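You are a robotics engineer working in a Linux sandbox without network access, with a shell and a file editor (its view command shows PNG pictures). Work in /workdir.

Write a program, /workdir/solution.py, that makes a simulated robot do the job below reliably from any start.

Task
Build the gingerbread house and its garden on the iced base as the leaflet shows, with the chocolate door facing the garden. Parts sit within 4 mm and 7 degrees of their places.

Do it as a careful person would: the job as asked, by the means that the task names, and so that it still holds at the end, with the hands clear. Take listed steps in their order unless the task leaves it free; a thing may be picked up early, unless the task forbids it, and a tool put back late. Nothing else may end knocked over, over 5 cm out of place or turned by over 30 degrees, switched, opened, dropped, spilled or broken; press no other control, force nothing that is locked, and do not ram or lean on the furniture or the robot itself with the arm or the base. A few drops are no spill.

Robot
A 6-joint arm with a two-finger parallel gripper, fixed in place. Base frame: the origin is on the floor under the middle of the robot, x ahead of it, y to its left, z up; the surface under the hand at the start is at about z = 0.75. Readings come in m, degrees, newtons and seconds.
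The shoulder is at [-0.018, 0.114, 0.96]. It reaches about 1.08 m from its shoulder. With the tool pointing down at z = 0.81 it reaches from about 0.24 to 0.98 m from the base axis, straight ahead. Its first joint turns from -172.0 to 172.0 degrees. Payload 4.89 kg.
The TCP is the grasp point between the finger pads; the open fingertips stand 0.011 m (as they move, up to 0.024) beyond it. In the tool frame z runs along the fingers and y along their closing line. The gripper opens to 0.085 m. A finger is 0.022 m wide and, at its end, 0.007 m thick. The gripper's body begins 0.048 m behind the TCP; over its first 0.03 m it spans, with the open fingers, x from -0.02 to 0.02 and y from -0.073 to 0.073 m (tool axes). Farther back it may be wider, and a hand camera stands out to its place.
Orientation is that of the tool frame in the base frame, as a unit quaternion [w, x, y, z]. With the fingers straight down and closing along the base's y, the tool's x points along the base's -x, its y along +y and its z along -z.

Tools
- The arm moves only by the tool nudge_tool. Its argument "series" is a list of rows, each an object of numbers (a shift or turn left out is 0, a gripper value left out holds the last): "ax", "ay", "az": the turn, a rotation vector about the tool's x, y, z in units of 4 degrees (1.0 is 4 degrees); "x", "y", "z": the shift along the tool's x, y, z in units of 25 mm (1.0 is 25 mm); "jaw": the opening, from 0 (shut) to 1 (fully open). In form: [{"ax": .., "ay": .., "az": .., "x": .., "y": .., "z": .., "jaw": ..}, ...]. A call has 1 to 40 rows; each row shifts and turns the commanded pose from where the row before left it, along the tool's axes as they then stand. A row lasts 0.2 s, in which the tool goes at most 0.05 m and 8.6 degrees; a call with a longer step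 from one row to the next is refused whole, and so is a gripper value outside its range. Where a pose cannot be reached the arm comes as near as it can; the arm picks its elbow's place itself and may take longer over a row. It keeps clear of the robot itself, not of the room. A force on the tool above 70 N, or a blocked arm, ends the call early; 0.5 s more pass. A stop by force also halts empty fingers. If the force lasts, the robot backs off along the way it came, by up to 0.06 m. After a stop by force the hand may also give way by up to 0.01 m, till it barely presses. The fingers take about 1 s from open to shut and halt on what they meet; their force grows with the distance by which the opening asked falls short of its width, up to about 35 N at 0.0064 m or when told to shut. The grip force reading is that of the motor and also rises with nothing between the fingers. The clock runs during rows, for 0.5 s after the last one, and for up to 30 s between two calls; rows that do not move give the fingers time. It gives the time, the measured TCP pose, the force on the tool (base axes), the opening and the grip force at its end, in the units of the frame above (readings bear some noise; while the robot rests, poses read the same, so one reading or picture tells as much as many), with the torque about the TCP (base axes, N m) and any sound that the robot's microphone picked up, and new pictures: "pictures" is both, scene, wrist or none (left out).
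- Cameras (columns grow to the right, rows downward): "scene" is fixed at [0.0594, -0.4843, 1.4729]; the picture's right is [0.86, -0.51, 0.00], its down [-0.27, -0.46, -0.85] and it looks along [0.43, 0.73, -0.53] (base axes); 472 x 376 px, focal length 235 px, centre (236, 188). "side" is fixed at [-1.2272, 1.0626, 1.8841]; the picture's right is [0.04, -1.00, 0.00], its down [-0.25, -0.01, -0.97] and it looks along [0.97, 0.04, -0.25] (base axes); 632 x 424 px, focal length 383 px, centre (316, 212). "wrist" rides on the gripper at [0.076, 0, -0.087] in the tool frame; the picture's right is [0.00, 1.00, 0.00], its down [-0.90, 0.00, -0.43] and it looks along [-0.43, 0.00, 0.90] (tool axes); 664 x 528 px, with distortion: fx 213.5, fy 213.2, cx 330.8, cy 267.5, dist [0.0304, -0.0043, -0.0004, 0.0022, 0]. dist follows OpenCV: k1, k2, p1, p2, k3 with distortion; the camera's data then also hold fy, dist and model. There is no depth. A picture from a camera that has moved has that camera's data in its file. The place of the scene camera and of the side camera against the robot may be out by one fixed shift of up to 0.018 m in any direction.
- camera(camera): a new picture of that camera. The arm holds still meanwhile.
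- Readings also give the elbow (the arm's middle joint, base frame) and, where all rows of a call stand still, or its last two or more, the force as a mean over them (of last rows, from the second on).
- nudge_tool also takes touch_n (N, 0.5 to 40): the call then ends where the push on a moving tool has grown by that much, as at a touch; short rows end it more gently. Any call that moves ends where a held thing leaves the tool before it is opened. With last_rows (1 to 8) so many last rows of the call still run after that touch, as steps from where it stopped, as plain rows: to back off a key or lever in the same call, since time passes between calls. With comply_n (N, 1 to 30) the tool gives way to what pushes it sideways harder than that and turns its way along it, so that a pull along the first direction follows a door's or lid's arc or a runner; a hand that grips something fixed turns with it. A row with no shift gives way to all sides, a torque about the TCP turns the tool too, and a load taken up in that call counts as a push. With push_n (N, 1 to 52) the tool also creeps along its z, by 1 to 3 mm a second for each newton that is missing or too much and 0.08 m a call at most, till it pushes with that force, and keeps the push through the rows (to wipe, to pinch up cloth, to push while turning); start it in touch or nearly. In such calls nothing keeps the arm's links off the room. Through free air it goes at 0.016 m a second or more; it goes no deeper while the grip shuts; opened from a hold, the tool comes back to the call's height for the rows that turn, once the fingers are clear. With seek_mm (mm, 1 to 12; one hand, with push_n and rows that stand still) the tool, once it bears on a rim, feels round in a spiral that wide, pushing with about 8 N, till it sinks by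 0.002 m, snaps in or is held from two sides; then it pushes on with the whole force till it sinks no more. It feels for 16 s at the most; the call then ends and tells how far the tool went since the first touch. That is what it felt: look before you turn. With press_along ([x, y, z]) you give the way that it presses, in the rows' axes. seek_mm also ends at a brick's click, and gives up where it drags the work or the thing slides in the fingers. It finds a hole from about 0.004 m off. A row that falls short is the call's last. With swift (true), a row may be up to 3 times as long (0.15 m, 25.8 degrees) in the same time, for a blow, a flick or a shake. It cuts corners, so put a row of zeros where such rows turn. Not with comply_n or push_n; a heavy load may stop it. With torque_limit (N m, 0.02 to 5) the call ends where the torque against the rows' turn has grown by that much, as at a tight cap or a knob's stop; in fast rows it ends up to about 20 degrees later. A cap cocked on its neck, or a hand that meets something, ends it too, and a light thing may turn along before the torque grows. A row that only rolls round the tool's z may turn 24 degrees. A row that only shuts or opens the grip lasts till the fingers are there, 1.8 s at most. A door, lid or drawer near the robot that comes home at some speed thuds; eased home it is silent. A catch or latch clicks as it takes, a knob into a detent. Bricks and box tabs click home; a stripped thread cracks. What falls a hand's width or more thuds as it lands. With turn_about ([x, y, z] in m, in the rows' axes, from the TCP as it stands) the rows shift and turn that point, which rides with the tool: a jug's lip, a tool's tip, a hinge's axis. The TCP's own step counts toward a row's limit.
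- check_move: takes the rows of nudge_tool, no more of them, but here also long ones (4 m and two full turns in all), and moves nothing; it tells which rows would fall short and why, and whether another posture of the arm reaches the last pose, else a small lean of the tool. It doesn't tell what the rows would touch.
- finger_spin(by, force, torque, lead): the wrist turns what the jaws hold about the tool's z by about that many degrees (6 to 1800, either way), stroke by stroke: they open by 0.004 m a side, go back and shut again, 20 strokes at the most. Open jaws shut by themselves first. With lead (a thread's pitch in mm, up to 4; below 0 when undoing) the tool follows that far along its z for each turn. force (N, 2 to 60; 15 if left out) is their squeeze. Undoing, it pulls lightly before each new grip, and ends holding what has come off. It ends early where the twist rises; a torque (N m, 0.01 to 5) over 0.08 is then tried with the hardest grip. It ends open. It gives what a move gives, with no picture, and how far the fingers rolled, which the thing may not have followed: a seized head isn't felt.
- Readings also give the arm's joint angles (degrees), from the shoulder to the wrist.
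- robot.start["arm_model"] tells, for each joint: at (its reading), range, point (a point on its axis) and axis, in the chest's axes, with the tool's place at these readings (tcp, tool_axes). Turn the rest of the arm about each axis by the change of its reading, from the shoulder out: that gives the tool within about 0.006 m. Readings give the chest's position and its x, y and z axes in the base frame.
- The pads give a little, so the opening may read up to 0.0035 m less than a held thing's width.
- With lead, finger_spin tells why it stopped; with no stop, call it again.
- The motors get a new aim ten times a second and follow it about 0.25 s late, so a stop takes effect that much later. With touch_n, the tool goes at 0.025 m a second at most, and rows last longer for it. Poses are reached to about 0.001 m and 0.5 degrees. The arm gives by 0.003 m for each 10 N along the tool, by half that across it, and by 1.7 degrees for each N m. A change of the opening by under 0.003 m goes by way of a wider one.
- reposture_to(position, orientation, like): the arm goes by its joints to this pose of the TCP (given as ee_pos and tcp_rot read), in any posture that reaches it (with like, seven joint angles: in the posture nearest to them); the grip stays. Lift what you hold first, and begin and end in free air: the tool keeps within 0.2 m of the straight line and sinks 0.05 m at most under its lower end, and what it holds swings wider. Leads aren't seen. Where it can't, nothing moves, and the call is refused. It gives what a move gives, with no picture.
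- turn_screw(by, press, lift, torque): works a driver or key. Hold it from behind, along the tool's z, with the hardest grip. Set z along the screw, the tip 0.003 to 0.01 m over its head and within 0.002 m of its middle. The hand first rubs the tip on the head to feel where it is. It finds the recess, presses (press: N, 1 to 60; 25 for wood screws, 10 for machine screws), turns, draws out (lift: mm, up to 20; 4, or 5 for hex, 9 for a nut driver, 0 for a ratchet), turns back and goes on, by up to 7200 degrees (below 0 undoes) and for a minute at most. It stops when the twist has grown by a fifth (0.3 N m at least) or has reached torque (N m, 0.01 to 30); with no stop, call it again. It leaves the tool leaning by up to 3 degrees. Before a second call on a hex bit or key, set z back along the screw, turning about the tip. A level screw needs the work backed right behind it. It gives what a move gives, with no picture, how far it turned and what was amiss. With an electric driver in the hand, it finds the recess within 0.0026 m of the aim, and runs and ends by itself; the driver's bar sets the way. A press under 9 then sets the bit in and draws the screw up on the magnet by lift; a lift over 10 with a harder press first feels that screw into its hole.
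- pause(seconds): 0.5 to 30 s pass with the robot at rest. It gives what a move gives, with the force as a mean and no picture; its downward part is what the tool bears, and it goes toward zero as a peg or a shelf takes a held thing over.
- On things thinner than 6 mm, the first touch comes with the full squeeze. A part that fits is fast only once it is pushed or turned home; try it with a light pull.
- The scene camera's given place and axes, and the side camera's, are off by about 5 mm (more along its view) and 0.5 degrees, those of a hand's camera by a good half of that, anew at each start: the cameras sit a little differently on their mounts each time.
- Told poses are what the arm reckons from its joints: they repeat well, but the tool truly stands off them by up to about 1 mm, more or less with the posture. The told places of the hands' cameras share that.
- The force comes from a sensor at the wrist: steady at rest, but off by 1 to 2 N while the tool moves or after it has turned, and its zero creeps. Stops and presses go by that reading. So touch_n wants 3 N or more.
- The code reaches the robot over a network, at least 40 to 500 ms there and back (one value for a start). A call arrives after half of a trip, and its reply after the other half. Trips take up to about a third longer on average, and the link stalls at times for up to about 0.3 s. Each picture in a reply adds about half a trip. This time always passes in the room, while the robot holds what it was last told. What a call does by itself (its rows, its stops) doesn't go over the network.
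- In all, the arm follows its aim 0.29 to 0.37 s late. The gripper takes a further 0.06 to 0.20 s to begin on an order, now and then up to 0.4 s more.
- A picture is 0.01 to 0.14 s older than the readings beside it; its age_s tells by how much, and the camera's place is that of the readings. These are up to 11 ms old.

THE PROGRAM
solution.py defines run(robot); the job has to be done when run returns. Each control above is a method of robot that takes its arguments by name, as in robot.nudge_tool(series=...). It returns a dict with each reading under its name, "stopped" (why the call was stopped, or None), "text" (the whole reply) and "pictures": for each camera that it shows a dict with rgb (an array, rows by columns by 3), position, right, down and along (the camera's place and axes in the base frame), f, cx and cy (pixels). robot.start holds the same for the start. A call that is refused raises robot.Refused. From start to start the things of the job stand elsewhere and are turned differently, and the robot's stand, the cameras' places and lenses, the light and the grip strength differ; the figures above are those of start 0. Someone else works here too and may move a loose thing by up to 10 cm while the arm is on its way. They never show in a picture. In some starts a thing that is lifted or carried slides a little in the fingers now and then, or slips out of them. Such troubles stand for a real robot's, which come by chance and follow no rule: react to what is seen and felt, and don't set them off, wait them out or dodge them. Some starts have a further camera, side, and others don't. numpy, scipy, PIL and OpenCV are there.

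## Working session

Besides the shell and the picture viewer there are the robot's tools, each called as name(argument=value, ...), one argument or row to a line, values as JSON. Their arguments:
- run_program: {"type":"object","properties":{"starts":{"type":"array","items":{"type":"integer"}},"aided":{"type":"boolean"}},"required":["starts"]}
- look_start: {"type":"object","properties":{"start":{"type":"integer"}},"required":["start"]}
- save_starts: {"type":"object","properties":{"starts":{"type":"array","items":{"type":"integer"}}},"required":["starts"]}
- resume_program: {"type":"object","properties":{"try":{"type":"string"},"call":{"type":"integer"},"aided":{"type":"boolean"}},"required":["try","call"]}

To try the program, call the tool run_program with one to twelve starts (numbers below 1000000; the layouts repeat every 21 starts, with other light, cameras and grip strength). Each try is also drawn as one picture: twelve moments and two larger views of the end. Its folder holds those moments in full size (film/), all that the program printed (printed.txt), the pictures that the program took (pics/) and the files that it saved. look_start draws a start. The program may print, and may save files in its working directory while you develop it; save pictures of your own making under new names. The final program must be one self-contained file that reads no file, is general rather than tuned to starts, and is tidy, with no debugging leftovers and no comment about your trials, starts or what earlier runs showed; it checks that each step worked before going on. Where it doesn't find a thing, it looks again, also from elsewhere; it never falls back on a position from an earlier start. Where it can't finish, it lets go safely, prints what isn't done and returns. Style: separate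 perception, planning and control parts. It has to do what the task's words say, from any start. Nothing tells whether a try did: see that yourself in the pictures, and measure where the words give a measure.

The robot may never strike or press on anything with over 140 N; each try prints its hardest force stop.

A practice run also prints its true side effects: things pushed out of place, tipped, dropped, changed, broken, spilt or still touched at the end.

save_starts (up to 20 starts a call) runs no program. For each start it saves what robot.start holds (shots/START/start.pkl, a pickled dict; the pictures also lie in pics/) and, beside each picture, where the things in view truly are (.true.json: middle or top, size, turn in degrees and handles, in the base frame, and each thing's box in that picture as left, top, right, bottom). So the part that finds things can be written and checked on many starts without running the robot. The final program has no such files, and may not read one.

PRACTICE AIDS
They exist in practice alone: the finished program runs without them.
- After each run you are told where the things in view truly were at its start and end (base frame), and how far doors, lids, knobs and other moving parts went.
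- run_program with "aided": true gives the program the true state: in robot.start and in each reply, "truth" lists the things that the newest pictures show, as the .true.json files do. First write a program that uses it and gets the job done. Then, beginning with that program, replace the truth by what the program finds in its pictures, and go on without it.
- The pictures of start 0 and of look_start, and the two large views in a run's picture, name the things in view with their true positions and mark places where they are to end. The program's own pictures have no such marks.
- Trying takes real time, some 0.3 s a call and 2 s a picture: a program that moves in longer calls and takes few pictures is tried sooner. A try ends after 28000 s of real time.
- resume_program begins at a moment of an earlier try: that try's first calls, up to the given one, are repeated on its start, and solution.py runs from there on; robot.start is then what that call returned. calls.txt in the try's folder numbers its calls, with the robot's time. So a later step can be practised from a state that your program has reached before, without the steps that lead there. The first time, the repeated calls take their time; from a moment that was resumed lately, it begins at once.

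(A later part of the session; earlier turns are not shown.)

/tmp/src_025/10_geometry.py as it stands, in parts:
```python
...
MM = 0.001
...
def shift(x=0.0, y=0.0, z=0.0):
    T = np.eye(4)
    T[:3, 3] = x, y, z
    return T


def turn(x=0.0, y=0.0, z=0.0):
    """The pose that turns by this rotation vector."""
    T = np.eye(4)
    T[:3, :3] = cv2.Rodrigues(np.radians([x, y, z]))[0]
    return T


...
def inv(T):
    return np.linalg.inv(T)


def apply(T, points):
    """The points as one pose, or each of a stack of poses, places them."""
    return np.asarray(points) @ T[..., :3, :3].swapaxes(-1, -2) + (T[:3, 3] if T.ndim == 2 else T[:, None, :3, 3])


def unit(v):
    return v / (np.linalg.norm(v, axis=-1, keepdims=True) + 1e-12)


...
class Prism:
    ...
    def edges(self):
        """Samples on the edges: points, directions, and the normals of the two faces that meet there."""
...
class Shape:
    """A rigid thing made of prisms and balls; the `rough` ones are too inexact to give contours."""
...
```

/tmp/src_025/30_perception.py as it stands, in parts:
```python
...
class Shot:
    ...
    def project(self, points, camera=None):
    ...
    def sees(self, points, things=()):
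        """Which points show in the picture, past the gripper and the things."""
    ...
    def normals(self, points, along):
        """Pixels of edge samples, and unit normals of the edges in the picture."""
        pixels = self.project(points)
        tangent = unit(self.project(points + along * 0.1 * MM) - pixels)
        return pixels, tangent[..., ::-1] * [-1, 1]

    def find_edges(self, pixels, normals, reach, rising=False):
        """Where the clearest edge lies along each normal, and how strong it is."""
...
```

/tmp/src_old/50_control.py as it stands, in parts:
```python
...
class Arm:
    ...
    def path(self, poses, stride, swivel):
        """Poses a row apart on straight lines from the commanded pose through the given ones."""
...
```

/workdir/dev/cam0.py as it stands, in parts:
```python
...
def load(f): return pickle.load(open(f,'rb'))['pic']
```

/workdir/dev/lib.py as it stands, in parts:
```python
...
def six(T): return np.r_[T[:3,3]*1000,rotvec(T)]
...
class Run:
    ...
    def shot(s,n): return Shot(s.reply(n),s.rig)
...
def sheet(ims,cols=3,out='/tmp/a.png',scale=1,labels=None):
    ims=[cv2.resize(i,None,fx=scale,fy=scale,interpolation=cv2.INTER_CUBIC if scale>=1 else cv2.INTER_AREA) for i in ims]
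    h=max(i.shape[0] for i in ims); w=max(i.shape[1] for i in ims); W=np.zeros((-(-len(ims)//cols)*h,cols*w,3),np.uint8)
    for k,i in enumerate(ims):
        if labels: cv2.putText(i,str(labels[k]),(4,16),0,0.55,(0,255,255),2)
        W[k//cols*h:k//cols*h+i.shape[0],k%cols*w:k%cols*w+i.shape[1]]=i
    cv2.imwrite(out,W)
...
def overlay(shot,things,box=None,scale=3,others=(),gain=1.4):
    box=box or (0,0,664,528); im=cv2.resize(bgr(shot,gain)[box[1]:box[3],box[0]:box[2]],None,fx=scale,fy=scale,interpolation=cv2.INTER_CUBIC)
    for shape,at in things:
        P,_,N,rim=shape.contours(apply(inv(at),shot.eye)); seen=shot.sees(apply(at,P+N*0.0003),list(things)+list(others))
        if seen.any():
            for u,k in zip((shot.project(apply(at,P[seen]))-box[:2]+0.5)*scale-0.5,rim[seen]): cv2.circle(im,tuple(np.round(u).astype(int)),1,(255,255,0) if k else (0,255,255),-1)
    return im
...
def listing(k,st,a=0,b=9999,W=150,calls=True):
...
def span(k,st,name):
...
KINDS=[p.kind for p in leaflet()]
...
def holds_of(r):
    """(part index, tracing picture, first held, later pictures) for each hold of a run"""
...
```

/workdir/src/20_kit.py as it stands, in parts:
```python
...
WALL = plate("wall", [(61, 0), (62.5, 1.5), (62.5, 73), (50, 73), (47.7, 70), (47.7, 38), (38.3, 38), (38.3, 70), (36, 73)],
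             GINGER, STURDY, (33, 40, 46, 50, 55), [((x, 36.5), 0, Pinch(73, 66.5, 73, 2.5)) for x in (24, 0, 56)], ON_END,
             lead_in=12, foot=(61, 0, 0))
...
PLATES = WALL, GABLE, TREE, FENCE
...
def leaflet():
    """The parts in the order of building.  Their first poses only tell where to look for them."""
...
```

run_program(
  starts=[106,108,110],
  aided=true,
)

```text
start 106: the program ran to its end; ended at 807 s after 329 calls; force stops 0; side effects: none; picture: runs/027_start106/film.png
truly, at the start (base frame, m): gingerbread wall middle [0.552, 0.53, 0.794], turned -135.0 degrees; door gable middle [0.483, 0.599, 0.808], turned -135.0 degrees; roof panel middle [0.424, 0.424, 0.772], turned 135.0 degrees; biscuit tree middle [0.806, 0.276, 0.799], turned -135.0 degrees; biscuit fence middle [0.873, 0.209, 0.78], turned -135.0 degrees; cake pop middle [0.558, 0.193, 0.766], turned -113.0 degrees; gingerbread wall middle [0.52, 0.562, 0.794], turned -135.0 degrees; plain gable middle [0.449, 0.633, 0.808], turned -135.0 degrees; roof panel middle [0.336, 0.513, 0.772], turned 135.0 degrees; biscuit tree middle [0.838, 0.244, 0.799], turned -135.0 degrees; biscuit fence middle [0.905, 0.177, 0.78], turned -135.0 degrees; cake pop middle [0.8, 0.317, 0.766], turned 134.0 degrees; candy stick middle [0.725, 0.095, 0.77], turned 45.0 degrees; grey pastry board middle [0.626, 0.35, 0.761], turned -45.0 degrees; iced base middle [0.64, 0.364, 0.767], turned -45.0 degrees
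truly, at the end (base frame, m): gingerbread wall middle [0.695, 0.361, 0.801], turned -135.0 degrees; door gable middle [0.633, 0.36, 0.827], turned -45.0 degrees; roof panel middle [0.424, 0.424, 0.772], turned 135.0 degrees; biscuit tree middle [0.806, 0.276, 0.799], turned -135.0 degrees; biscuit fence middle [0.873, 0.209, 0.78], turned -135.0 degrees; cake pop middle [0.558, 0.193, 0.766], turned -113.0 degrees; gingerbread wall middle [0.635, 0.422, 0.801], turned -135.0 degrees; plain gable middle [0.696, 0.423, 0.826], turned 135.0 degrees; roof panel middle [0.336, 0.513, 0.772], turned 135.0 degrees; biscuit tree middle [0.838, 0.244, 0.799], turned -135.0 degrees; biscuit fence middle [0.905, 0.177, 0.78], turned -135.0 degrees; cake pop middle [0.8, 0.317, 0.766], turned 134.0 degrees; candy stick middle [0.725, 0.095, 0.77], turned 45.0 degrees; iced base middle [0.637, 0.364, 0.767], turned -45.0 degrees; grey pastry board middle [0.626, 0.35, 0.761], turned -45.0 degrees; gingerbread leaflet middle [0.855, 0.587, 0.883], turned -34.0 degrees

start 108: the program ran to its end; ended at 362 s after 112 calls; force stops 0; side effects: none; picture: runs/027_start108/film.png
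truly, at the start (base frame, m): gingerbread wall middle [0.481, 0.53, 0.794], turned -135.0 degrees; door gable middle [0.413, 0.599, 0.808], turned -135.0 degrees; roof panel middle [0.354, 0.424, 0.772], turned 135.0 degrees; biscuit tree middle [0.735, 0.276, 0.799], turned -135.0 degrees; biscuit fence middle [0.803, 0.209, 0.78], turned -135.0 degrees; cake pop middle [0.806, 0.336, 0.763], turned -21.0 degrees; gingerbread wall middle [0.449, 0.562, 0.794], turned -135.0 degrees; plain gable middle [0.378, 0.633, 0.808], turned -135.0 degrees; roof panel middle [0.265, 0.513, 0.772], turned 135.0 degrees; biscuit tree middle [0.767, 0.244, 0.799], turned -135.0 degrees; biscuit fence middle [0.834, 0.177, 0.78], turned -135.0 degrees; cake pop middle [0.732, 0.131, 0.791], turned 135.0 degrees; candy stick middle [0.654, 0.095, 0.77], turned 45.0 degrees
truly, at the end (base frame, m): gingerbread wall middle [0.628, 0.362, 0.801], turned -135.0 degrees; door gable middle [0.566, 0.11, 0.766], turned -179.0 degrees; roof panel middle [0.353, 0.424, 0.772], turned 135.0 degrees; biscuit tree middle [0.735, 0.276, 0.799], turned -135.0 degrees; biscuit fence middle [0.802, 0.209, 0.78], turned -135.0 degrees; cake pop middle [0.807, 0.336, 0.763], turned -22.0 degrees; gingerbread wall middle [0.567, 0.423, 0.801], turned -135.0 degrees; plain gable middle [0.378, 0.633, 0.808], turned -135.0 degrees; roof panel middle [0.265, 0.513, 0.772], turned 135.0 degrees; biscuit tree middle [0.767, 0.244, 0.799], turned -135.0 degrees; biscuit fence middle [0.834, 0.177, 0.78], turned -135.0 degrees; cake pop middle [0.732, 0.131, 0.791], turned 135.0 degrees; candy stick middle [0.654, 0.095, 0.77], turned 45.0 degrees; iced base middle [0.569, 0.364, 0.767], turned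 -45.0 degrees; grey pastry board middle [0.555, 0.35, 0.761], turned -45.0 degrees; gingerbread leaflet middle [0.739, 0.625, 0.883], turned -39.0 degrees
failed 2 its door was not found

start 110: the program crashed; ended at 322 s after 109 calls; force stops 0; side effects: none; picture: runs/027_start110/film.png
truly, at the start (base frame, m): gingerbread wall middle [0.481, 0.53, 0.794], turned -135.0 degrees; door gable middle [0.413, 0.599, 0.808], turned -135.0 degrees; roof panel middle [0.354, 0.424, 0.772], turned 135.0 degrees; biscuit tree middle [0.735, 0.276, 0.799], turned -135.0 degrees; cake pop middle [0.676, 0.265, 0.766], turned 129.0 degrees; gingerbread wall middle [0.449, 0.562, 0.794], turned -135.0 degrees; plain gable middle [0.378, 0.633, 0.808], turned -135.0 degrees; roof panel middle [0.265, 0.513, 0.772], turned 135.0 degrees; biscuit tree middle [0.767, 0.244, 0.799], turned -135.0 degrees; biscuit fence middle [0.834, 0.177, 0.78], turned -135.0 degrees; cake pop middle [0.533, 0.161, 0.766], turned -94.0 degrees; candy stick middle [0.654, 0.095, 0.77], turned 45.0 degrees; grey pastry board middle [0.555, 0.35, 0.761], turned -45.0 degrees; iced base middle [0.569, 0.364, 0.767], turned -45.0 degrees
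truly, at the end (base frame, m): gingerbread wall middle [0.644, 0.355, 0.801], turned -133.0 degrees; door gable middle [0.385, 0.403, 0.776], turned -110.0 degrees; roof panel middle [0.35, 0.429, 0.772], turned 140.0 degrees; biscuit tree middle [0.735, 0.276, 0.799], turned -135.0 degrees; biscuit fence middle [0.803, 0.209, 0.78], turned -135.0 degrees; cake pop middle [0.682, 0.263, 0.766], turned 110.0 degrees; gingerbread wall middle [0.581, 0.413, 0.801], turned -133.0 degrees; plain gable middle [0.378, 0.633, 0.808], turned -135.0 degrees; roof panel middle [0.265, 0.513, 0.772], turned 135.0 degrees; biscuit tree middle [0.767, 0.244, 0.799], turned -135.0 degrees; biscuit fence middle [0.834, 0.177, 0.78], turned -135.0 degrees; cake pop middle [0.533, 0.161, 0.766], turned -94.0 degrees; candy stick middle [0.654, 0.095, 0.77], turned 45.0 degrees; grey pastry board middle [0.555, 0.35, 0.761], turned -45.0 degrees; iced base middle [0.586, 0.355, 0.767], turned -43.0 degrees
failed 2 it would not go into its place
Traceback (most recent call last):
  File "solution.py", line 1732, in run
    try: _run(spy)
         ~~~~^^^^^
  File "solution.py", line 1693, in run
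    job.look(hand(0, -0.1, 0.17, 90, 10))
    ~~~~~~~~^^^^^^^^^^^^^^^^^^^^^^^^^^^^^
  File "solution.py", line 1413, in look
    return self.travel(self.planner().viewpoint(view), 0.04)
           ~~~~~~~~~~~^^^^^^^^^^^^^^^^^^^^^^^^^^^^^^^^^^^^^^
  File "solution.py", line 1391, in travel
    route = self.planner().route(arm.pose, goal, round(max(arm.opening, opening), 3))
  File "solution.py", line 1176, in route
    raise Trouble("there is no way there")
<run_path>.Trouble: there is no way there
```

```bash
cd /workdir/dev; cat > /tmp/t.py <<'E'
from lib import *
print(span(27,106,'wall'))
listing(27,106,8,62,W=140)
E
python3 - < /tmp/t.py
```

```text
[(12, 263), (264, 279)]
 #8 t32.1 n7 [ 164.96 129.21 90.36] h90 l10 F[0.3, -0.1, 0.9] w0.0407 g0.1 PIC 
search cake pop [142.44 117.73 -23.20] [147.10 98.87 -6.02 -63.25 -60.49 -75.91] 0.924
 #9 t37.3 n10 [199.99 -79.74 140.16] h90 l0 F[-0.1, 0.2, 1.6] w0.0407 g0.1 PIC 
 #10 t40.9 n10 [ -2.45 -147.15 89.86] h90 l10 F[0.0, -1.0, 0.8] w0.0407 g0.1 PIC 
 #11 t43.9 n7 [ 96.76 -148.06 89.66] h90 l10 F[-0.2, -0.6, 0.7] w0.0407 g0.0 PIC 
search cake pop [ 46.88 -187.06  -4.22] [ 45.79 -186.84  -6.02  16.77 -78.34  20.13] 0.91
===== wall
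 #12 t50.1 n13 [-180.10 55.20 94.76] h90 l0 F[0.1, -0.3, 1.4] w0.0148 g0.0 PIC 
fit wall [-179.96  55.87 -18.00  0.00  0.00  89.93] [ 0.87 -0.04 0.00 0.00 -0.00 -0.07] 0.924 grip 0 0.015 2.611 None
 #13 t52.5 n3 [-179.81 56.33 87.76] h90 l0 F[-0.3, 0.1, 1.8] w0.0148 g0.1 
 #14 t55.8 n12 [-179.81 56.33 39.86] h90 l0 F[0.1, 0.4, -0.2] w0.0148 g0.1 touch_n=4 
 #15 t57.0 n1 [-179.81 56.33 39.96] h90 l0 F[0.2, 0.0, -0.3] w0.0076 g9.5 
 #16 t57.0 c [-179.81 56.33 39.96] h90 l0 F[0.2, 0.0, -0.3] w0.0076 g9.5 PIC taken 
 #17 t59.3 n5 [-179.96 55.49 53.16] h90 l0 F[0.0, 0.1, -1.1] w0.0076 g9.3 PIC TRUE [ 0.50 -0.00 -0.30] tilt 0 yaw -90
 #18 t63.4 n8 [-144.32 52.66 46.86] h90 l0 F[-0.2, 0.3, -1.0] w0.0076 g9.6 PIC touch_n=5 TRUE [ 0.50  0.30 -0.60] tilt 0 yaw -90
 #19 t66.4 n7 [-117.52 51.32 60.36] h90 l0 F[0.0, 0.1, -0.1] w0.0076 g9.7 PIC touch_n=5 TRUE [ 1.30 -0.50 -0.10] tilt 0 yaw -90
 #20 t69.6 n8 [-75.66 48.22 61.46] h90 l0 F[0.3, -0.1, -0.7] w0.0076 g8.8 PIC touch_n=5 TRUE [ 1.00  0.30  0.00] tilt 0 yaw -90
 #21 t72.6 n7 [-40.37 46.03 60.46] h90 l0 F[0.0, 0.0, -0.3] w0.0076 g9.0 PIC touch_n=5 TRUE [ 1.00 -0.40  0.00] tilt 0 yaw -90
 #22 t75.8 n8 [ 1.28 43.42 61.66] h90 l0 F[-0.2, 0.0, -0.4] w0.0076 g10.0 PIC touch_n=5 TRUE [ 1.20  0.20  4.20] tilt 0 yaw -90
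  follow 0.5 [ 0.00 -0.00 3.80 -0.00 -0.00 -0.00] 0.88 3.8
  regrip -0.916 [ 0.47 -0.00 4.29 -0.00 0.10 -0.00]
 #23 t77.9 n4 [ 1.21 43.35 61.56] h90 l0 F[0.5, 0.3, 0.5] w0.0076 g9.5 touch_n=3 stopped in row 4: the force on the tool changed by as  
 #24 t79.6 n1 [ 1.21 43.35 61.56] h90 l0 F[0.3, 0.1, 0.1] w0.011 g0.1 
 #25 t81.1 n3 [ 1.35 43.20 57.46] h90 l0 F[0.1, -0.2, -0.1] w0.011 g0.1 touch_n=4 
 #26 t82.3 n1 [ 1.35 43.20 57.56] h90 l0 F[0.4, -0.2, -0.2] w0.0076 g8.5 
 #27 t82.3 c [ 1.35 43.20 57.56] h90 l0 F[0.4, -0.2, -0.2] w0.0076 g8.5 PIC taken TRUE [ 1.50  0.30  0.60] tilt 0 yaw -90
 #28 t85.4 n6 [ 19.38 41.72 60.46] h90 l0 F[-0.6, 0.2, -0.6] w0.0076 g8.7 PIC touch_n=5 TRUE [ 1.40 -0.10  0.50] tilt 0 yaw -90
 #29 t88.2 n7 [ 42.86 39.60 62.96] h90 l0 F[0.5, 0.5, -0.1] w0.0076 g8.4 PIC touch_n=5 TRUE [ 1.40  0.10  0.00] tilt 0 yaw -90
  register [-0.21 0.17 0.24 -0.07 -0.05 -0.01] 324
 #30 t90.3 n4 [ 43.21 40.38 60.46] h90 l0 F[-0.1, 0.0, -0.2] w0.0076 g8.6 
 #31 t92.0 n4 [ 42.93 39.67 59.96] h90 l0 F[0.7, 0.1, -0.1] w0.0076 g8.2 
 #32 t93.7 n4 [ 43.35 40.38 60.36] h90 l0 F[0.0, -0.4, -0.1] w0.0076 g8.4 
  align 2 [ 0.32 -0.06 0.17] 0.37
 #33 t96.2 n12 [ 42.71 41.02 52.06] h90 l0 F[2.6, 2.0, -0.4] w0.0076 g8.0 PIC touch_n=5 stopped in row 9: the force on the tool changed b TRUE [ 1.30 -0.10 -0.90] tilt 4 yaw -90
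  follow 0.0 [ 0.02 0.03 -9.61 -0.00 0.00 0.00] 0.62 9.617
  follow 0.62 [-1.84 -0.00 -1.81 0.00 1.72 -0.00] 0.5 3.691
  seated [ 0.71 0.28 15.98 0.25 0.07 -0.02] [ 0.71  0.26 15.90  0.71  0.30 16.06]
 #34 t98.3 n3 [ 42.78 39.25 53.46] h90 l0 F[0.5, 1.6, 0.0] w0.0076 g9.0 PIC TRUE [ 0.90  0.00  9.10] tilt 3 yaw -90
  follow 0.62 [-0.01 0.00 1.22 -0.00 -0.00 -0.00] 0.75 1.223
  follow 0.62 [-5.64 -0.00 10.58 -0.00 -1.67 0.00] 1.0 14.055
  register [-0.32 -0.20 0.21 -0.07 -0.03 -0.05] 304
 #35 t100.7 n4 [ 43.07 35.43 60.86] h90 l2 F[0.5, 0.6, -0.6] w0.0076 g8.6 
 #36 t102.4 n4 [ 42.57 35.78 61.46] h90 l2 F[0.5, 0.4, -1.0] w0.0076 g8.5 
  align 1 [ 0.02 0.11 0.15] 0.118
 #37 t105.1 n12 [ 42.64 35.86 51.56] h90 l2 F[0.0, -0.1, 0.8] w0.0076 g8.8 PIC touch_n=5 stopped in row 10: the force on the tool changed TRUE [ 6.70 -0.10 -1.30] tilt 5 yaw -90
  seated [ 0.76 -0.05 4.75 -0.12 0.24 -0.05] [ 0.76 -0.11 4.49 0.76 0.01 5.01]
trouble: it turned in the fingers
 #38 t107.7 n7 [ 42.71 35.64 71.46] h90 l2 F[-0.4, 0.3, -0.7] w0.0076 g9.0 
 #39 t111.0 n7 [ 14.50 37.97 62.06] h90 l2 F[0.1, -0.3, -0.1] w0.0076 g8.3 PIC touch_n=5 TRUE [ 6.00  0.00 -0.80] tilt 5 yaw -90
  follow 0.62 [-0.04 0.00 0.99 -0.00 0.01 0.00] 0.62 1.0
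  follow 0.62 [ 4.75 0.00 -1.96 0.00 4.45 -0.00] 0.5 10.455
 #40 t114.3 n7 [-20.50 39.88 61.56] h90 l2 F[0.3, -0.2, 0.2] w0.0076 g8.1 PIC touch_n=5 TRUE [ 6.50  0.40 -1.30] tilt 5 yaw -90
  follow 0.62 [-0.07 0.00 1.32 -0.00 -0.00 0.00] 0.62 1.328
  follow 0.62 [ 4.89 0.00 -2.77 0.00 4.05 -0.00] 0.88 10.572
 #41 t117.5 n7 [-54.37 42.35 61.46] h90 l2 F[0.2, -0.1, 0.0] w0.0076 g8.6 PIC touch_n=5 TRUE [ 6.90 -0.30 -1.40] tilt 4 yaw -90
  follow 0.62 [-0.03 0.00 1.54 0.00 -0.00 -0.00] 0.62 1.537
  follow 0.62 [ 4.75 -0.00 -2.27 0.00 4.00 -0.00] 0.88 10.093
 #42 t120.8 n7 [-90.15 45.17 61.46] h90 l2 F[-0.6, -0.2, -0.4] w0.0076 g8.9 PIC touch_n=5 TRUE [ 6.20  0.00 -1.40] tilt 4 yaw -90
  follow 0.5 [-0.04 0.00 1.86 0.00 -0.01 -0.00] 0.5 1.867
  follow 0.5 [ 4.80 0.00 -2.17 0.00 3.93 0.00] 1.0 9.984
 #43 t124.4 n7 [-117.59 47.57 62.66] h90 l1 F[0.5, -0.1, -0.4] w0.0076 g8.5 PIC touch_n=5 TRUE [ 0.80 -0.50  0.60] tilt 3 yaw -90
 #44 t127.4 n7 [-144.74 51.25 47.86] h90 l1 F[-0.4, 1.0, 0.0] w0.0076 g8.0 PIC touch_n=5 TRUE [ 1.40 -0.10  0.70] tilt 2 yaw -90
 #45 t130.7 n8 [-180.10 55.49 54.46] h90 l2 F[-0.5, -0.3, -0.8] w0.0076 g8.6 PIC touch_n=5 TRUE [ 0.50 -0.10  0.40] tilt 1 yaw -90
 #46 t132.7 n4 [-180.52 54.50 53.76] h90 l2 F[-0.4, 0.0, -0.7] w0.0076 g8.2 
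 #47 t134.3 n4 [-180.17 55.27 53.66] h90 l2 F[-0.3, -0.4, -0.8] w0.0076 g8.9 
 #48 t136.0 n4 [-180.38 54.78 53.96] h90 l2 F[-0.2, 0.0, -0.9] w0.0076 g8.6 
  align 2 [-0.11 -0.11 0.35] 0.167
 #49 t139.1 n10 [-180.03 54.57 38.96] h90 l2 F[0.1, 0.0, 0.5] w0.0076 g8.6 touch_n=3 stopped in row 10: the force on the tool changed  
 #50 t141.0 n1 [-180.10 54.50 38.96] h90 l2 F[0.0, 0.2, -0.1] w0.0152 g0.1 
 #51 t143.3 n7 [-180.10 53.79 93.86] h90 l2 F[-0.1, 0.0, -0.1] w0.0152 g0.2 PIC 
 #52 t146.0 n5 [-180.03 56.83 94.36] h90 l0 F[-0.3, -0.7, 0.0] w0.0152 g0.0 PIC 
fit wall [-179.37  55.32 -18.00  -0.00  -0.00  89.85] [-0.55 -0.59 0.00 -0.00 -0.00 -0.08] 0.925 grip 0 0.015 2.61 None
 #53 t148.3 n3 [-179.67 55.34 87.96] h90 l0 F[-0.2, -0.6, 0.1] w0.0152 g0.2 
 #54 t151.6 n12 [-179.81 55.20 39.96] h90 l0 F[0.4, 0.7, -0.1] w0.0152 g0.1 touch_n=4 
 #55 t152.9 n1 [-179.81 55.20 39.96] h90 l0 F[0.5, 0.8, -0.4] w0.0076 g8.0 
 #56 t152.9 c [-179.81 55.20 39.96] h90 l0 F[0.5, 0.8, -0.4] w0.0076 g8.0 PIC taken 
 #57 t155.1 n5 [-179.32 55.13 53.36] h90 l0 F[0.4, 0.9, -1.2] w0.0076 g7.8 PIC TRUE [ 1.50 -0.10 -0.10] tilt 0 yaw -90
 #58 t159.4 n8 [-144.74 51.81 46.26] h90 l0 F[-0.2, 0.0, -0.3] w0.0076 g7.7 PIC touch_n=5 TRUE [ 0.30 -0.10 -0.20] tilt 0 yaw -90
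 #59 t162.5 n7 [-116.95 51.04 61.46] h90 l0 F[0.2, -0.3, -0.9] w0.0076 g7.8 PIC touch_n=5 TRUE [ 0.20  0.10  0.00] tilt 0 yaw -90
 #60 t165.7 n8 [-75.16 48.14 60.16] h90 l0 F[0.0, 0.2, -0.3] w0.0076 g7.9 PIC touch_n=5 TRUE [ 0.80  0.10 -0.30] tilt 0 yaw -90
 #61 t168.7 n7 [-40.73 45.25 60.56] h90 l0 F[-0.3, -0.8, -0.5] w0.0076 g8.4 PIC touch_n=5 TRUE [ 1.50 -0.10  0.10] tilt 0 yaw -90
 #62 t171.9 n8 [ 0.99 42.99 62.36] h90 l0 F[-0.2, 0.9, -1.0] w0.0076 g8.1 PIC touch_n=5 TRUE [ 1.30 -0.10 -0.10] tilt 0 yaw -90
```

```bash
cd /workdir/dev; cat > /tmp/t.py <<'E'
from lib import *
r=Run(27,106)
ims=[]
s=r.shot(12); ims.append(overlay(s,[(WALL.shape,shift(-.180,.055,-.018)@turn(z=90))],(280,120,385,440),3,gain=1.7))
ims.append(overlay(s,[],(280,120,385,440),3,gain=1.7))
for n in (16,21,29,33):
    s=r.shot(n); ims.append(overlay(s,[(WALL.shape,s.tool@r.calls[17]['held'])] if n==16 else [],(280,120,385,440),3,gain=1.7))
sheet(ims,6)
E
python3 - < /tmp/t.py
```

```text
(no output)
```

View /tmp/a.png

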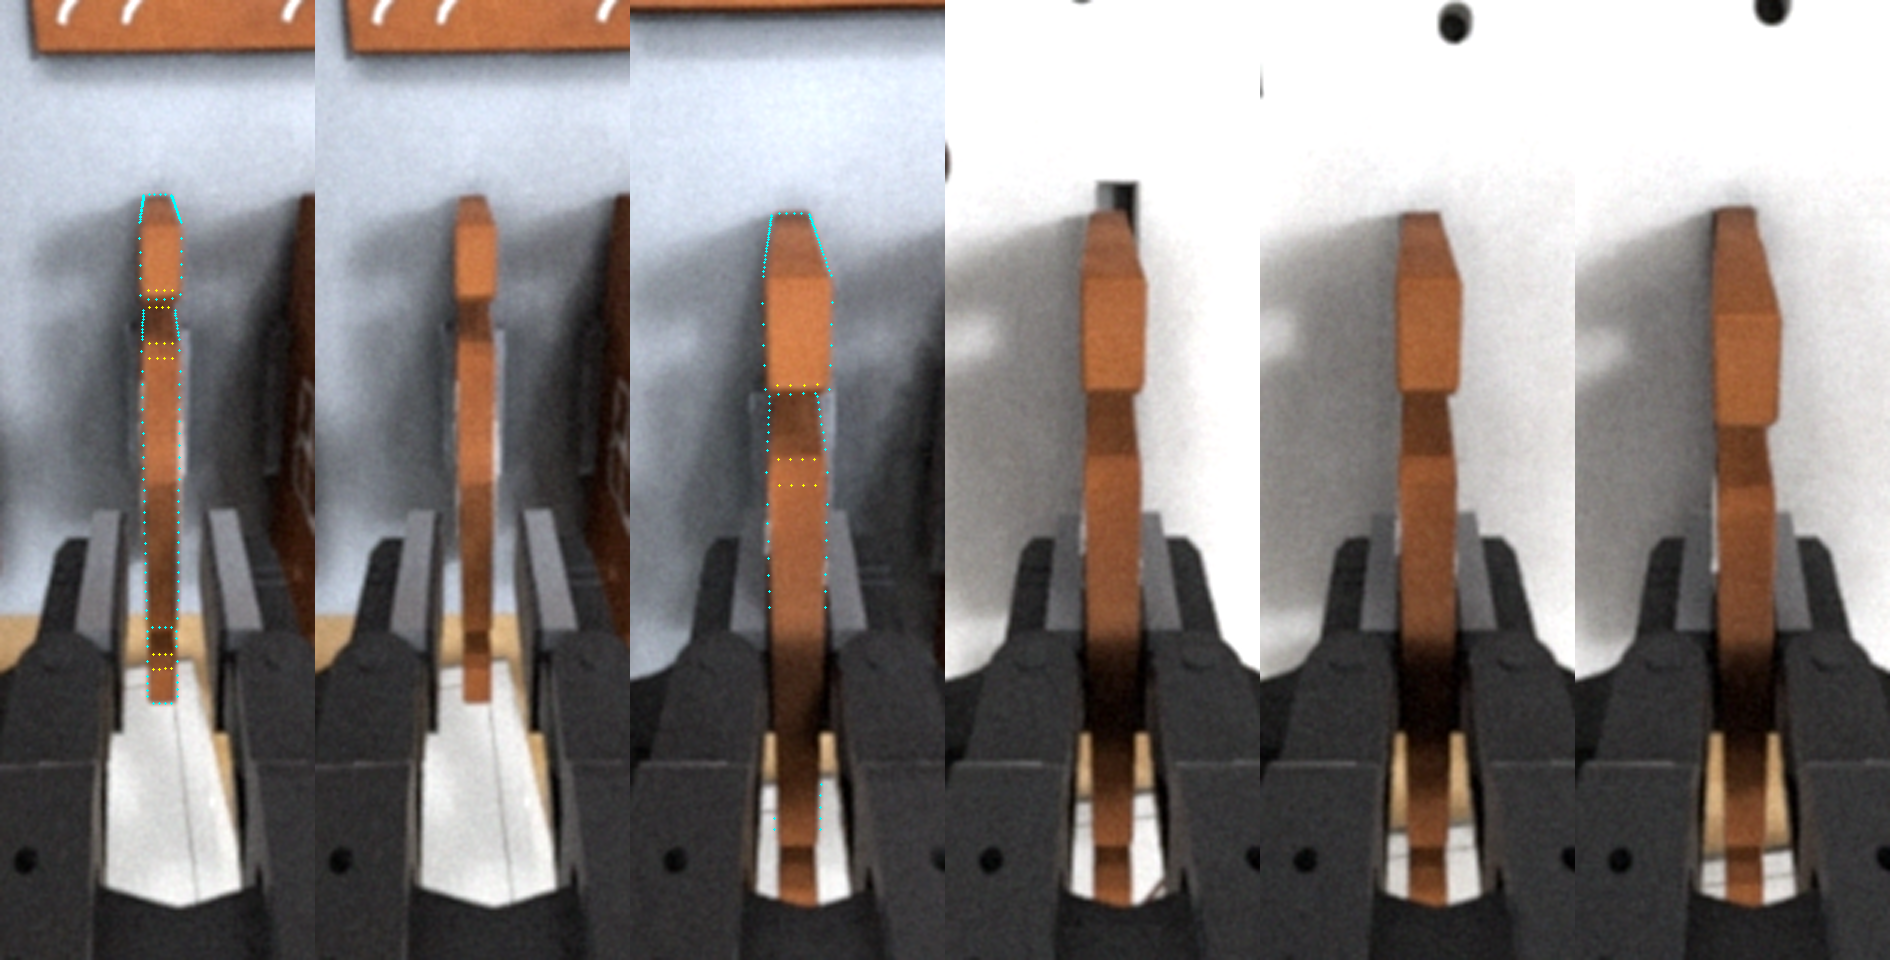

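```bash
cd /workdir/dev; cat > /tmp/t.py <<'E'
from lib import *
import collections
home=leaflet(); data=[]
for d in sorted(glob.glob('/workdir/runs/02[0-7]_start*')):
    if not os.path.exists(d+'/calls.pkl'): continue
    try: r=Run(d)
    except Exception as e: continue
    if 'parts' not in r.last: continue
    done=set()
    try: hs=holds_of(r)
    except Exception: continue
    for i,n,held,later in hs:
        if i in done or KINDS[i] not in PLATES: continue
        done.add(i)
        m=max(k for k in r.pics if k<n); p=r.calls[n]['parts'][i]
        if p is None or abs(p[1,3]-.055)>.003: continue
        data.append((d,i,m,n,p,held))
        print(d[-12:],i,m,six(p)[[0,1,5]],end=' | ' if len(data)%3 else '\n')
pickle.dump(data,open('/tmp/picks.pkl','wb'))
E
python3 - < /tmp/t.py
```

```text
020_start100 0 10 [-180.00   55.00   90.00] | 020_start100 1 28 [-225.00   55.00   90.00] | 020_start100 2 42 [-275.00   55.00  -90.00]
020_start100 3 80 [-325.00   55.00   90.00] | 020_start100 7 151 [ 180.00   55.00   90.00] | 020_start100 8 168 [ 225.00   55.00   90.00]
020_start101 0 11 [-180.00   55.00   90.00] | 020_start101 1 34 [-225.00   55.00   90.00] | 020_start101 2 62 [-275.00   55.00  -90.00]
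020_start101 3 78 [-325.00   55.00   90.00] | 020_start101 7 306 [ 180.00   55.00   90.00] | 020_start101 8 324 [ 225.00   55.00   90.00]
020_start101 11 393 [ 275.00   55.00   90.00] | 020_start101 12 407 [ 320.00   55.00   90.00] | 020_start102 0 10 [-180.00   55.00   90.00]
020_start102 1 34 [-225.00   55.00   90.00] | 020_start102 2 49 [-275.00   55.00  -90.00] | 020_start102 3 61 [-325.00   55.00   90.00]
020_start102 7 122 [ 180.00   55.00   90.00] | 020_start102 8 139 [ 225.00   55.00   90.00] | 020_start102 11 215 [ 275.00   55.00   90.00]
020_start102 12 241 [ 320.00   55.00   90.00] | 020_start103 0 10 [-180.00   55.00   90.00] | 020_start103 1 31 [-225.00   55.00   90.00]
020_start103 2 45 [-275.00   55.00  -90.00] | 020_start103 3 59 [-325.00   55.00   90.00] | 020_start103 7 298 [ 180.00   55.00   90.00]
020_start103 8 339 [ 225.00   55.00   90.00] | 020_start103 11 454 [ 275.00   55.00   90.00] | 020_start103 12 571 [ 320.00   55.00   90.00]
020_start104 0 11 [-180.00   55.00   90.00] | 020_start104 1 37 [-225.00   55.00   90.00] | 020_start104 2 51 [-275.00   55.00  -90.00]
020_start104 3 65 [-325.00   55.00   90.00] | 020_start104 7 282 [ 180.00   55.00   90.00] | 020_start104 8 343 [ 225.00   55.00   90.00]
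020_start104 11 417 [ 275.00   55.00   90.00] | 020_start104 12 457 [ 320.00   55.00   90.00] | 020_start105 0 10 [-180.00   55.00   90.00]
020_start105 1 27 [-225.00   55.00   90.00] | 020_start105 2 41 [-275.00   55.00  -90.00] | 020_start105 3 54 [-325.00   55.00   90.00]
023_start101 0 13 [-180.00   55.45   90.01] | 023_start102 0 12 [-179.90   55.55   90.08] | 023_start102 1 26 [-225.27   55.49   90.08]
023_start102 2 52 [-275.13   55.62  -89.95] | 023_start103 0 12 [-179.72   55.84   89.98] | 023_start103 1 37 [-224.93   55.74   89.97]
023_start103 2 58 [-274.82   55.28  -90.03] | 023_start103 3 74 [-325.05   55.66   89.92] | 024_start100 0 12 [-179.50   55.96   89.84]
024_start103 0 12 [-179.83   55.27   89.89] | 024_start103 1 115 [-224.95   55.33   89.94] | 024_start103 2 134 [-274.70   55.51  -90.07]
024_start104 0 13 [-179.94   55.34   89.94] | 024_start104 1 133 [-224.94   55.49   89.92] | 024_start104 2 156 [-275.13   54.96  -90.07]
025_start106 0 12 [-179.83   55.98   89.97] | 025_start106 1 28 [-225.10   55.84   90.00] | 025_start107 0 12 [-179.82   55.33   89.98]
025_start107 1 28 [-224.85   55.18   90.09] | 025_start107 2 44 [-274.88   55.42  -90.14] | 025_start107 3 61 [-325.02   55.73   90.00]
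025_start107 7 120 [ 180.03   54.24   90.57] | 025_start107 8 132 [ 224.84   54.34   90.30] | 025_start108 0 13 [-180.10   55.04   89.93]
025_start108 1 118 [-224.82   54.79   89.90] | 025_start109 0 13 [-180.20   54.93   89.99] | 025_start109 1 28 [-225.04   54.42   90.02]
025_start109 2 48 [-275.29   54.21  -90.01] | 025_start109 3 67 [-324.98   53.90   89.96] | 025_start109 7 134 [ 179.76   55.88   90.05]
025_start109 8 150 [ 224.96   56.04   90.78] | 025_start110 0 12 [-179.84   55.97   90.00] | 025_start111 0 12 [-180.16   55.04   90.01]
025_start111 1 30 [-225.11   55.24   90.01] | 025_start111 2 44 [-275.09   55.15  -90.03] | 025_start111 3 56 [-325.10   54.84   89.98]
025_start111 7 115 [ 180.19   54.75   89.93] | 025_start111 8 137 [ 224.98   54.28   90.16] | 027_start106 0 12 [-179.96   55.87   89.93]
027_start106 1 264 [-224.97   55.99   89.96] | 027_start106 2 281 [-275.05   55.44  -90.01] | 027_start106 3 304 [-324.98   55.71   89.92]
027_start108 0 13 [-179.97   55.22   89.96] | 027_start108 1 40 [-224.91   55.22   89.91] | 027_start108 2 61 [-275.10   55.36  -90.03]
027_start110 0 14 [-179.93   55.59   89.95] | 027_start110 1 30 [-224.68   55.86   89.97] | 027_start110 2 48 [-274.79   55.45  -89.97]
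```

```bash
cd /workdir/dev; cat > /tmp/t.py <<'E'
from lib import *
import collections
data=[x for x in pickle.load(open('/tmp/picks.pkl','rb')) if '020_' not in x[0]]
res=collections.defaultdict(list); runs={}
for d,i,m,n,p,held in data:
    r=runs.setdefault(d,Run(d)) if d not in runs else runs[d]
    for tag,k in (('hover',m),('held',n)):
        s=r.shot(k); kind=KINDS[i]
        pose=p if tag=='hover' else s.tool@held
        if apply(inv(pose),s.eye)[0]<0: pose=pose@turn(z=180)
        P,A,O,rim=kind.shape.exact[0].edges[0],*kind.shape.exact[0].edges[1:3],None
        pts,al,f1,f2=kind.shape.exact[0].edges; eye=apply(inv(pose),s.eye)
        ac=np.abs(al[:,1])>0.9; a=(unit(eye-pts)*f1).sum(1); b=(unit(eye-pts)*f2).sum(1)
        s.gripper=Shape()
        vis=ac&s.sees(apply(pose,pts+0.0003*unit(f1+f2)),[(kind.shape,pose)])
        for key in sorted(set(map(tuple,np.round(pts[vis][:,::2]*1000,1)))):
            sel=vis&(np.abs(pts[:,::2]*1000-key).max(1)<0.1)
            px,nr=s.normals(apply(pose,pts[sel]),al[sel]@pose[:3,:3].T)
            dx=s.project(apply(pose,pts[sel]+[MM,0,0]))-px; g=(dx*nr).sum(1).mean()
            f,st=s.find_edges(px,nr,3)
            res[kind.name,tag,key].append((np.median(((f-px)*nr).sum(1))/g,np.median(st),abs(g)))
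for k in sorted(res):
    v=np.array(res[k])
    if len(v)>3 and np.median(v[:,1])>1.5: print(k[0],k[1],tuple(map(float,k[2])),len(v),'dx %.2f +-%.2f'%(np.median(v[:,0]),1.48*np.median(np.abs(v[:,0]-np.median(v[:,0])))),'strength %.1f'%np.median(v[:,1]),'px/mm %.1f'%np.median(v[:,2]))
E
python3 - < /tmp/t.py
```

```text
gable held (-47.0, 78.3) 15 dx -1.71 +-0.41 strength 32.1 px/mm 1.1
gable held (-40.7, 83.2) 15 dx -2.16 +-0.32 strength 32.1 px/mm 1.1
gable held (-36.8, 82.4) 15 dx -0.46 +-0.34 strength 3.6 px/mm 1.1
gable held (-31.8, 76.1) 15 dx -0.33 +-0.31 strength 4.4 px/mm 1.1
gable held (0.0, 101.0) 15 dx -0.07 +-0.24 strength 6.5 px/mm 1.6
gable held (31.8, 76.1) 15 dx -0.49 +-0.25 strength 10.6 px/mm 1.7
gable held (36.8, 82.4) 15 dx -0.34 +-0.17 strength 9.6 px/mm 1.9
gable held (40.7, 83.2) 15 dx 0.05 +-0.25 strength 10.8 px/mm 2.0
gable held (47.0, 78.3) 15 dx 1.24 +-0.18 strength 14.3 px/mm 2.0
gable held (47.2, 74.3) 15 dx 0.03 +-0.21 strength 14.2 px/mm 1.9
gable held (62.5, 0.0) 15 dx 0.31 +-0.24 strength 29.2 px/mm 1.4
gable held (62.5, 52.2) 15 dx 0.31 +-0.25 strength 6.4 px/mm 1.9
gable hover (-47.0, 78.3) 15 dx -1.23 +-0.22 strength 31.9 px/mm 0.9
gable hover (-40.7, 83.2) 15 dx -0.50 +-1.73 strength 3.1 px/mm 0.9
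gable hover (-36.8, 82.4) 15 dx -0.10 +-0.84 strength 3.4 px/mm 1.0
gable hover (-31.8, 76.1) 15 dx -0.10 +-0.21 strength 8.0 px/mm 1.0
gable hover (0.0, 101.0) 15 dx 0.08 +-0.15 strength 14.8 px/mm 1.2
gable hover (31.8, 76.1) 15 dx -0.10 +-0.13 strength 11.9 px/mm 1.3
gable hover (36.8, 82.4) 15 dx -0.01 +-0.22 strength 12.0 px/mm 1.4
gable hover (40.7, 83.2) 15 dx 0.34 +-0.12 strength 9.1 px/mm 1.4
gable hover (47.0, 78.3) 15 dx 1.47 +-0.22 strength 8.6 px/mm 1.5
gable hover (47.2, 74.3) 15 dx 0.52 +-0.36 strength 9.2 px/mm 1.4
gable hover (62.5, 0.0) 15 dx 0.52 +-0.18 strength 29.1 px/mm 1.1
gable hover (62.5, 52.2) 15 dx 0.41 +-0.19 strength 7.0 px/mm 1.4
tree held (0.0, 82.0) 6 dx -1.01 +-0.51 strength 49.0 px/mm 1.5
tree held (14.0, 60.0) 6 dx -0.12 +-0.51 strength 3.7 px/mm 1.5
tree held (20.0, 39.5) 6 dx -1.36 +-0.32 strength 3.9 px/mm 1.4
tree held (26.0, 18.0) 6 dx -1.07 +-0.36 strength 11.4 px/mm 1.3
tree hover (-14.0, 60.0) 6 dx -0.28 +-0.20 strength 29.7 px/mm 1.1
tree hover (0.0, 82.0) 6 dx -1.06 +-0.35 strength 29.6 px/mm 1.2
tree hover (14.0, 60.0) 6 dx -0.21 +-0.78 strength 2.0 px/mm 1.2
tree hover (20.0, 39.5) 6 dx -1.45 +-0.69 strength 2.9 px/mm 1.1
tree hover (26.0, 18.0) 6 dx 1.52 +-0.67 strength 10.0 px/mm 1.1
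wall held (-62.5, 73.0) 27 dx 0.06 +-0.61 strength 30.3 px/mm 1.0
wall held (-50.0, 73.0) 27 dx 0.07 +-0.41 strength 6.9 px/mm 1.1
wall held (-47.7, 70.0) 27 dx -0.03 +-0.49 strength 7.1 px/mm 1.1
wall held (-36.0, 73.0) 27 dx -1.25 +-0.43 strength 13.6 px/mm 1.2
wall held (36.0, 73.0) 27 dx 0.16 +-0.41 strength 1.6 px/mm 2.0
wall held (38.3, 38.0) 9 dx 1.24 +-0.49 strength 20.6 px/mm 1.6
wall held (38.3, 70.0) 27 dx 0.39 +-0.39 strength 8.7 px/mm 2.0
wall held (47.7, 70.0) 27 dx 0.80 +-0.41 strength 21.0 px/mm 2.1
wall held (50.0, 73.0) 27 dx -0.64 +-0.34 strength 20.8 px/mm 2.2
wall held (62.5, 1.5) 27 dx 0.24 +-0.24 strength 27.0 px/mm 1.5
wall held (62.5, 73.0) 27 dx 0.12 +-0.42 strength 5.6 px/mm 2.5
wall hover (-62.5, 73.0) 27 dx 0.55 +-0.41 strength 32.0 px/mm 0.9
wall hover (-50.0, 73.0) 27 dx 0.55 +-0.28 strength 5.9 px/mm 0.9
wall hover (-47.7, 70.0) 27 dx 0.50 +-0.42 strength 7.0 px/mm 0.9
wall hover (-38.3, 70.0) 27 dx -0.87 +-0.33 strength 9.6 px/mm 1.0
wall hover (-36.0, 73.0) 27 dx -0.64 +-0.33 strength 9.7 px/mm 1.0
wall hover (36.0, 73.0) 27 dx 0.81 +-0.33 strength 3.1 px/mm 1.5
wall hover (38.3, 38.0) 27 dx 0.46 +-0.60 strength 3.3 px/mm 1.3
wall hover (38.3, 70.0) 27 dx 0.51 +-0.35 strength 8.9 px/mm 1.5
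wall hover (47.7, 70.0) 27 dx 1.25 +-0.39 strength 22.8 px/mm 1.6
wall hover (50.0, 73.0) 27 dx -0.45 +-0.40 strength 22.7 px/mm 1.6
wall hover (62.5, 1.5) 27 dx 0.42 +-0.35 strength 27.2 px/mm 1.2
wall hover (62.5, 73.0) 27 dx 0.27 +-0.33 strength 4.6 px/mm 1.8
```

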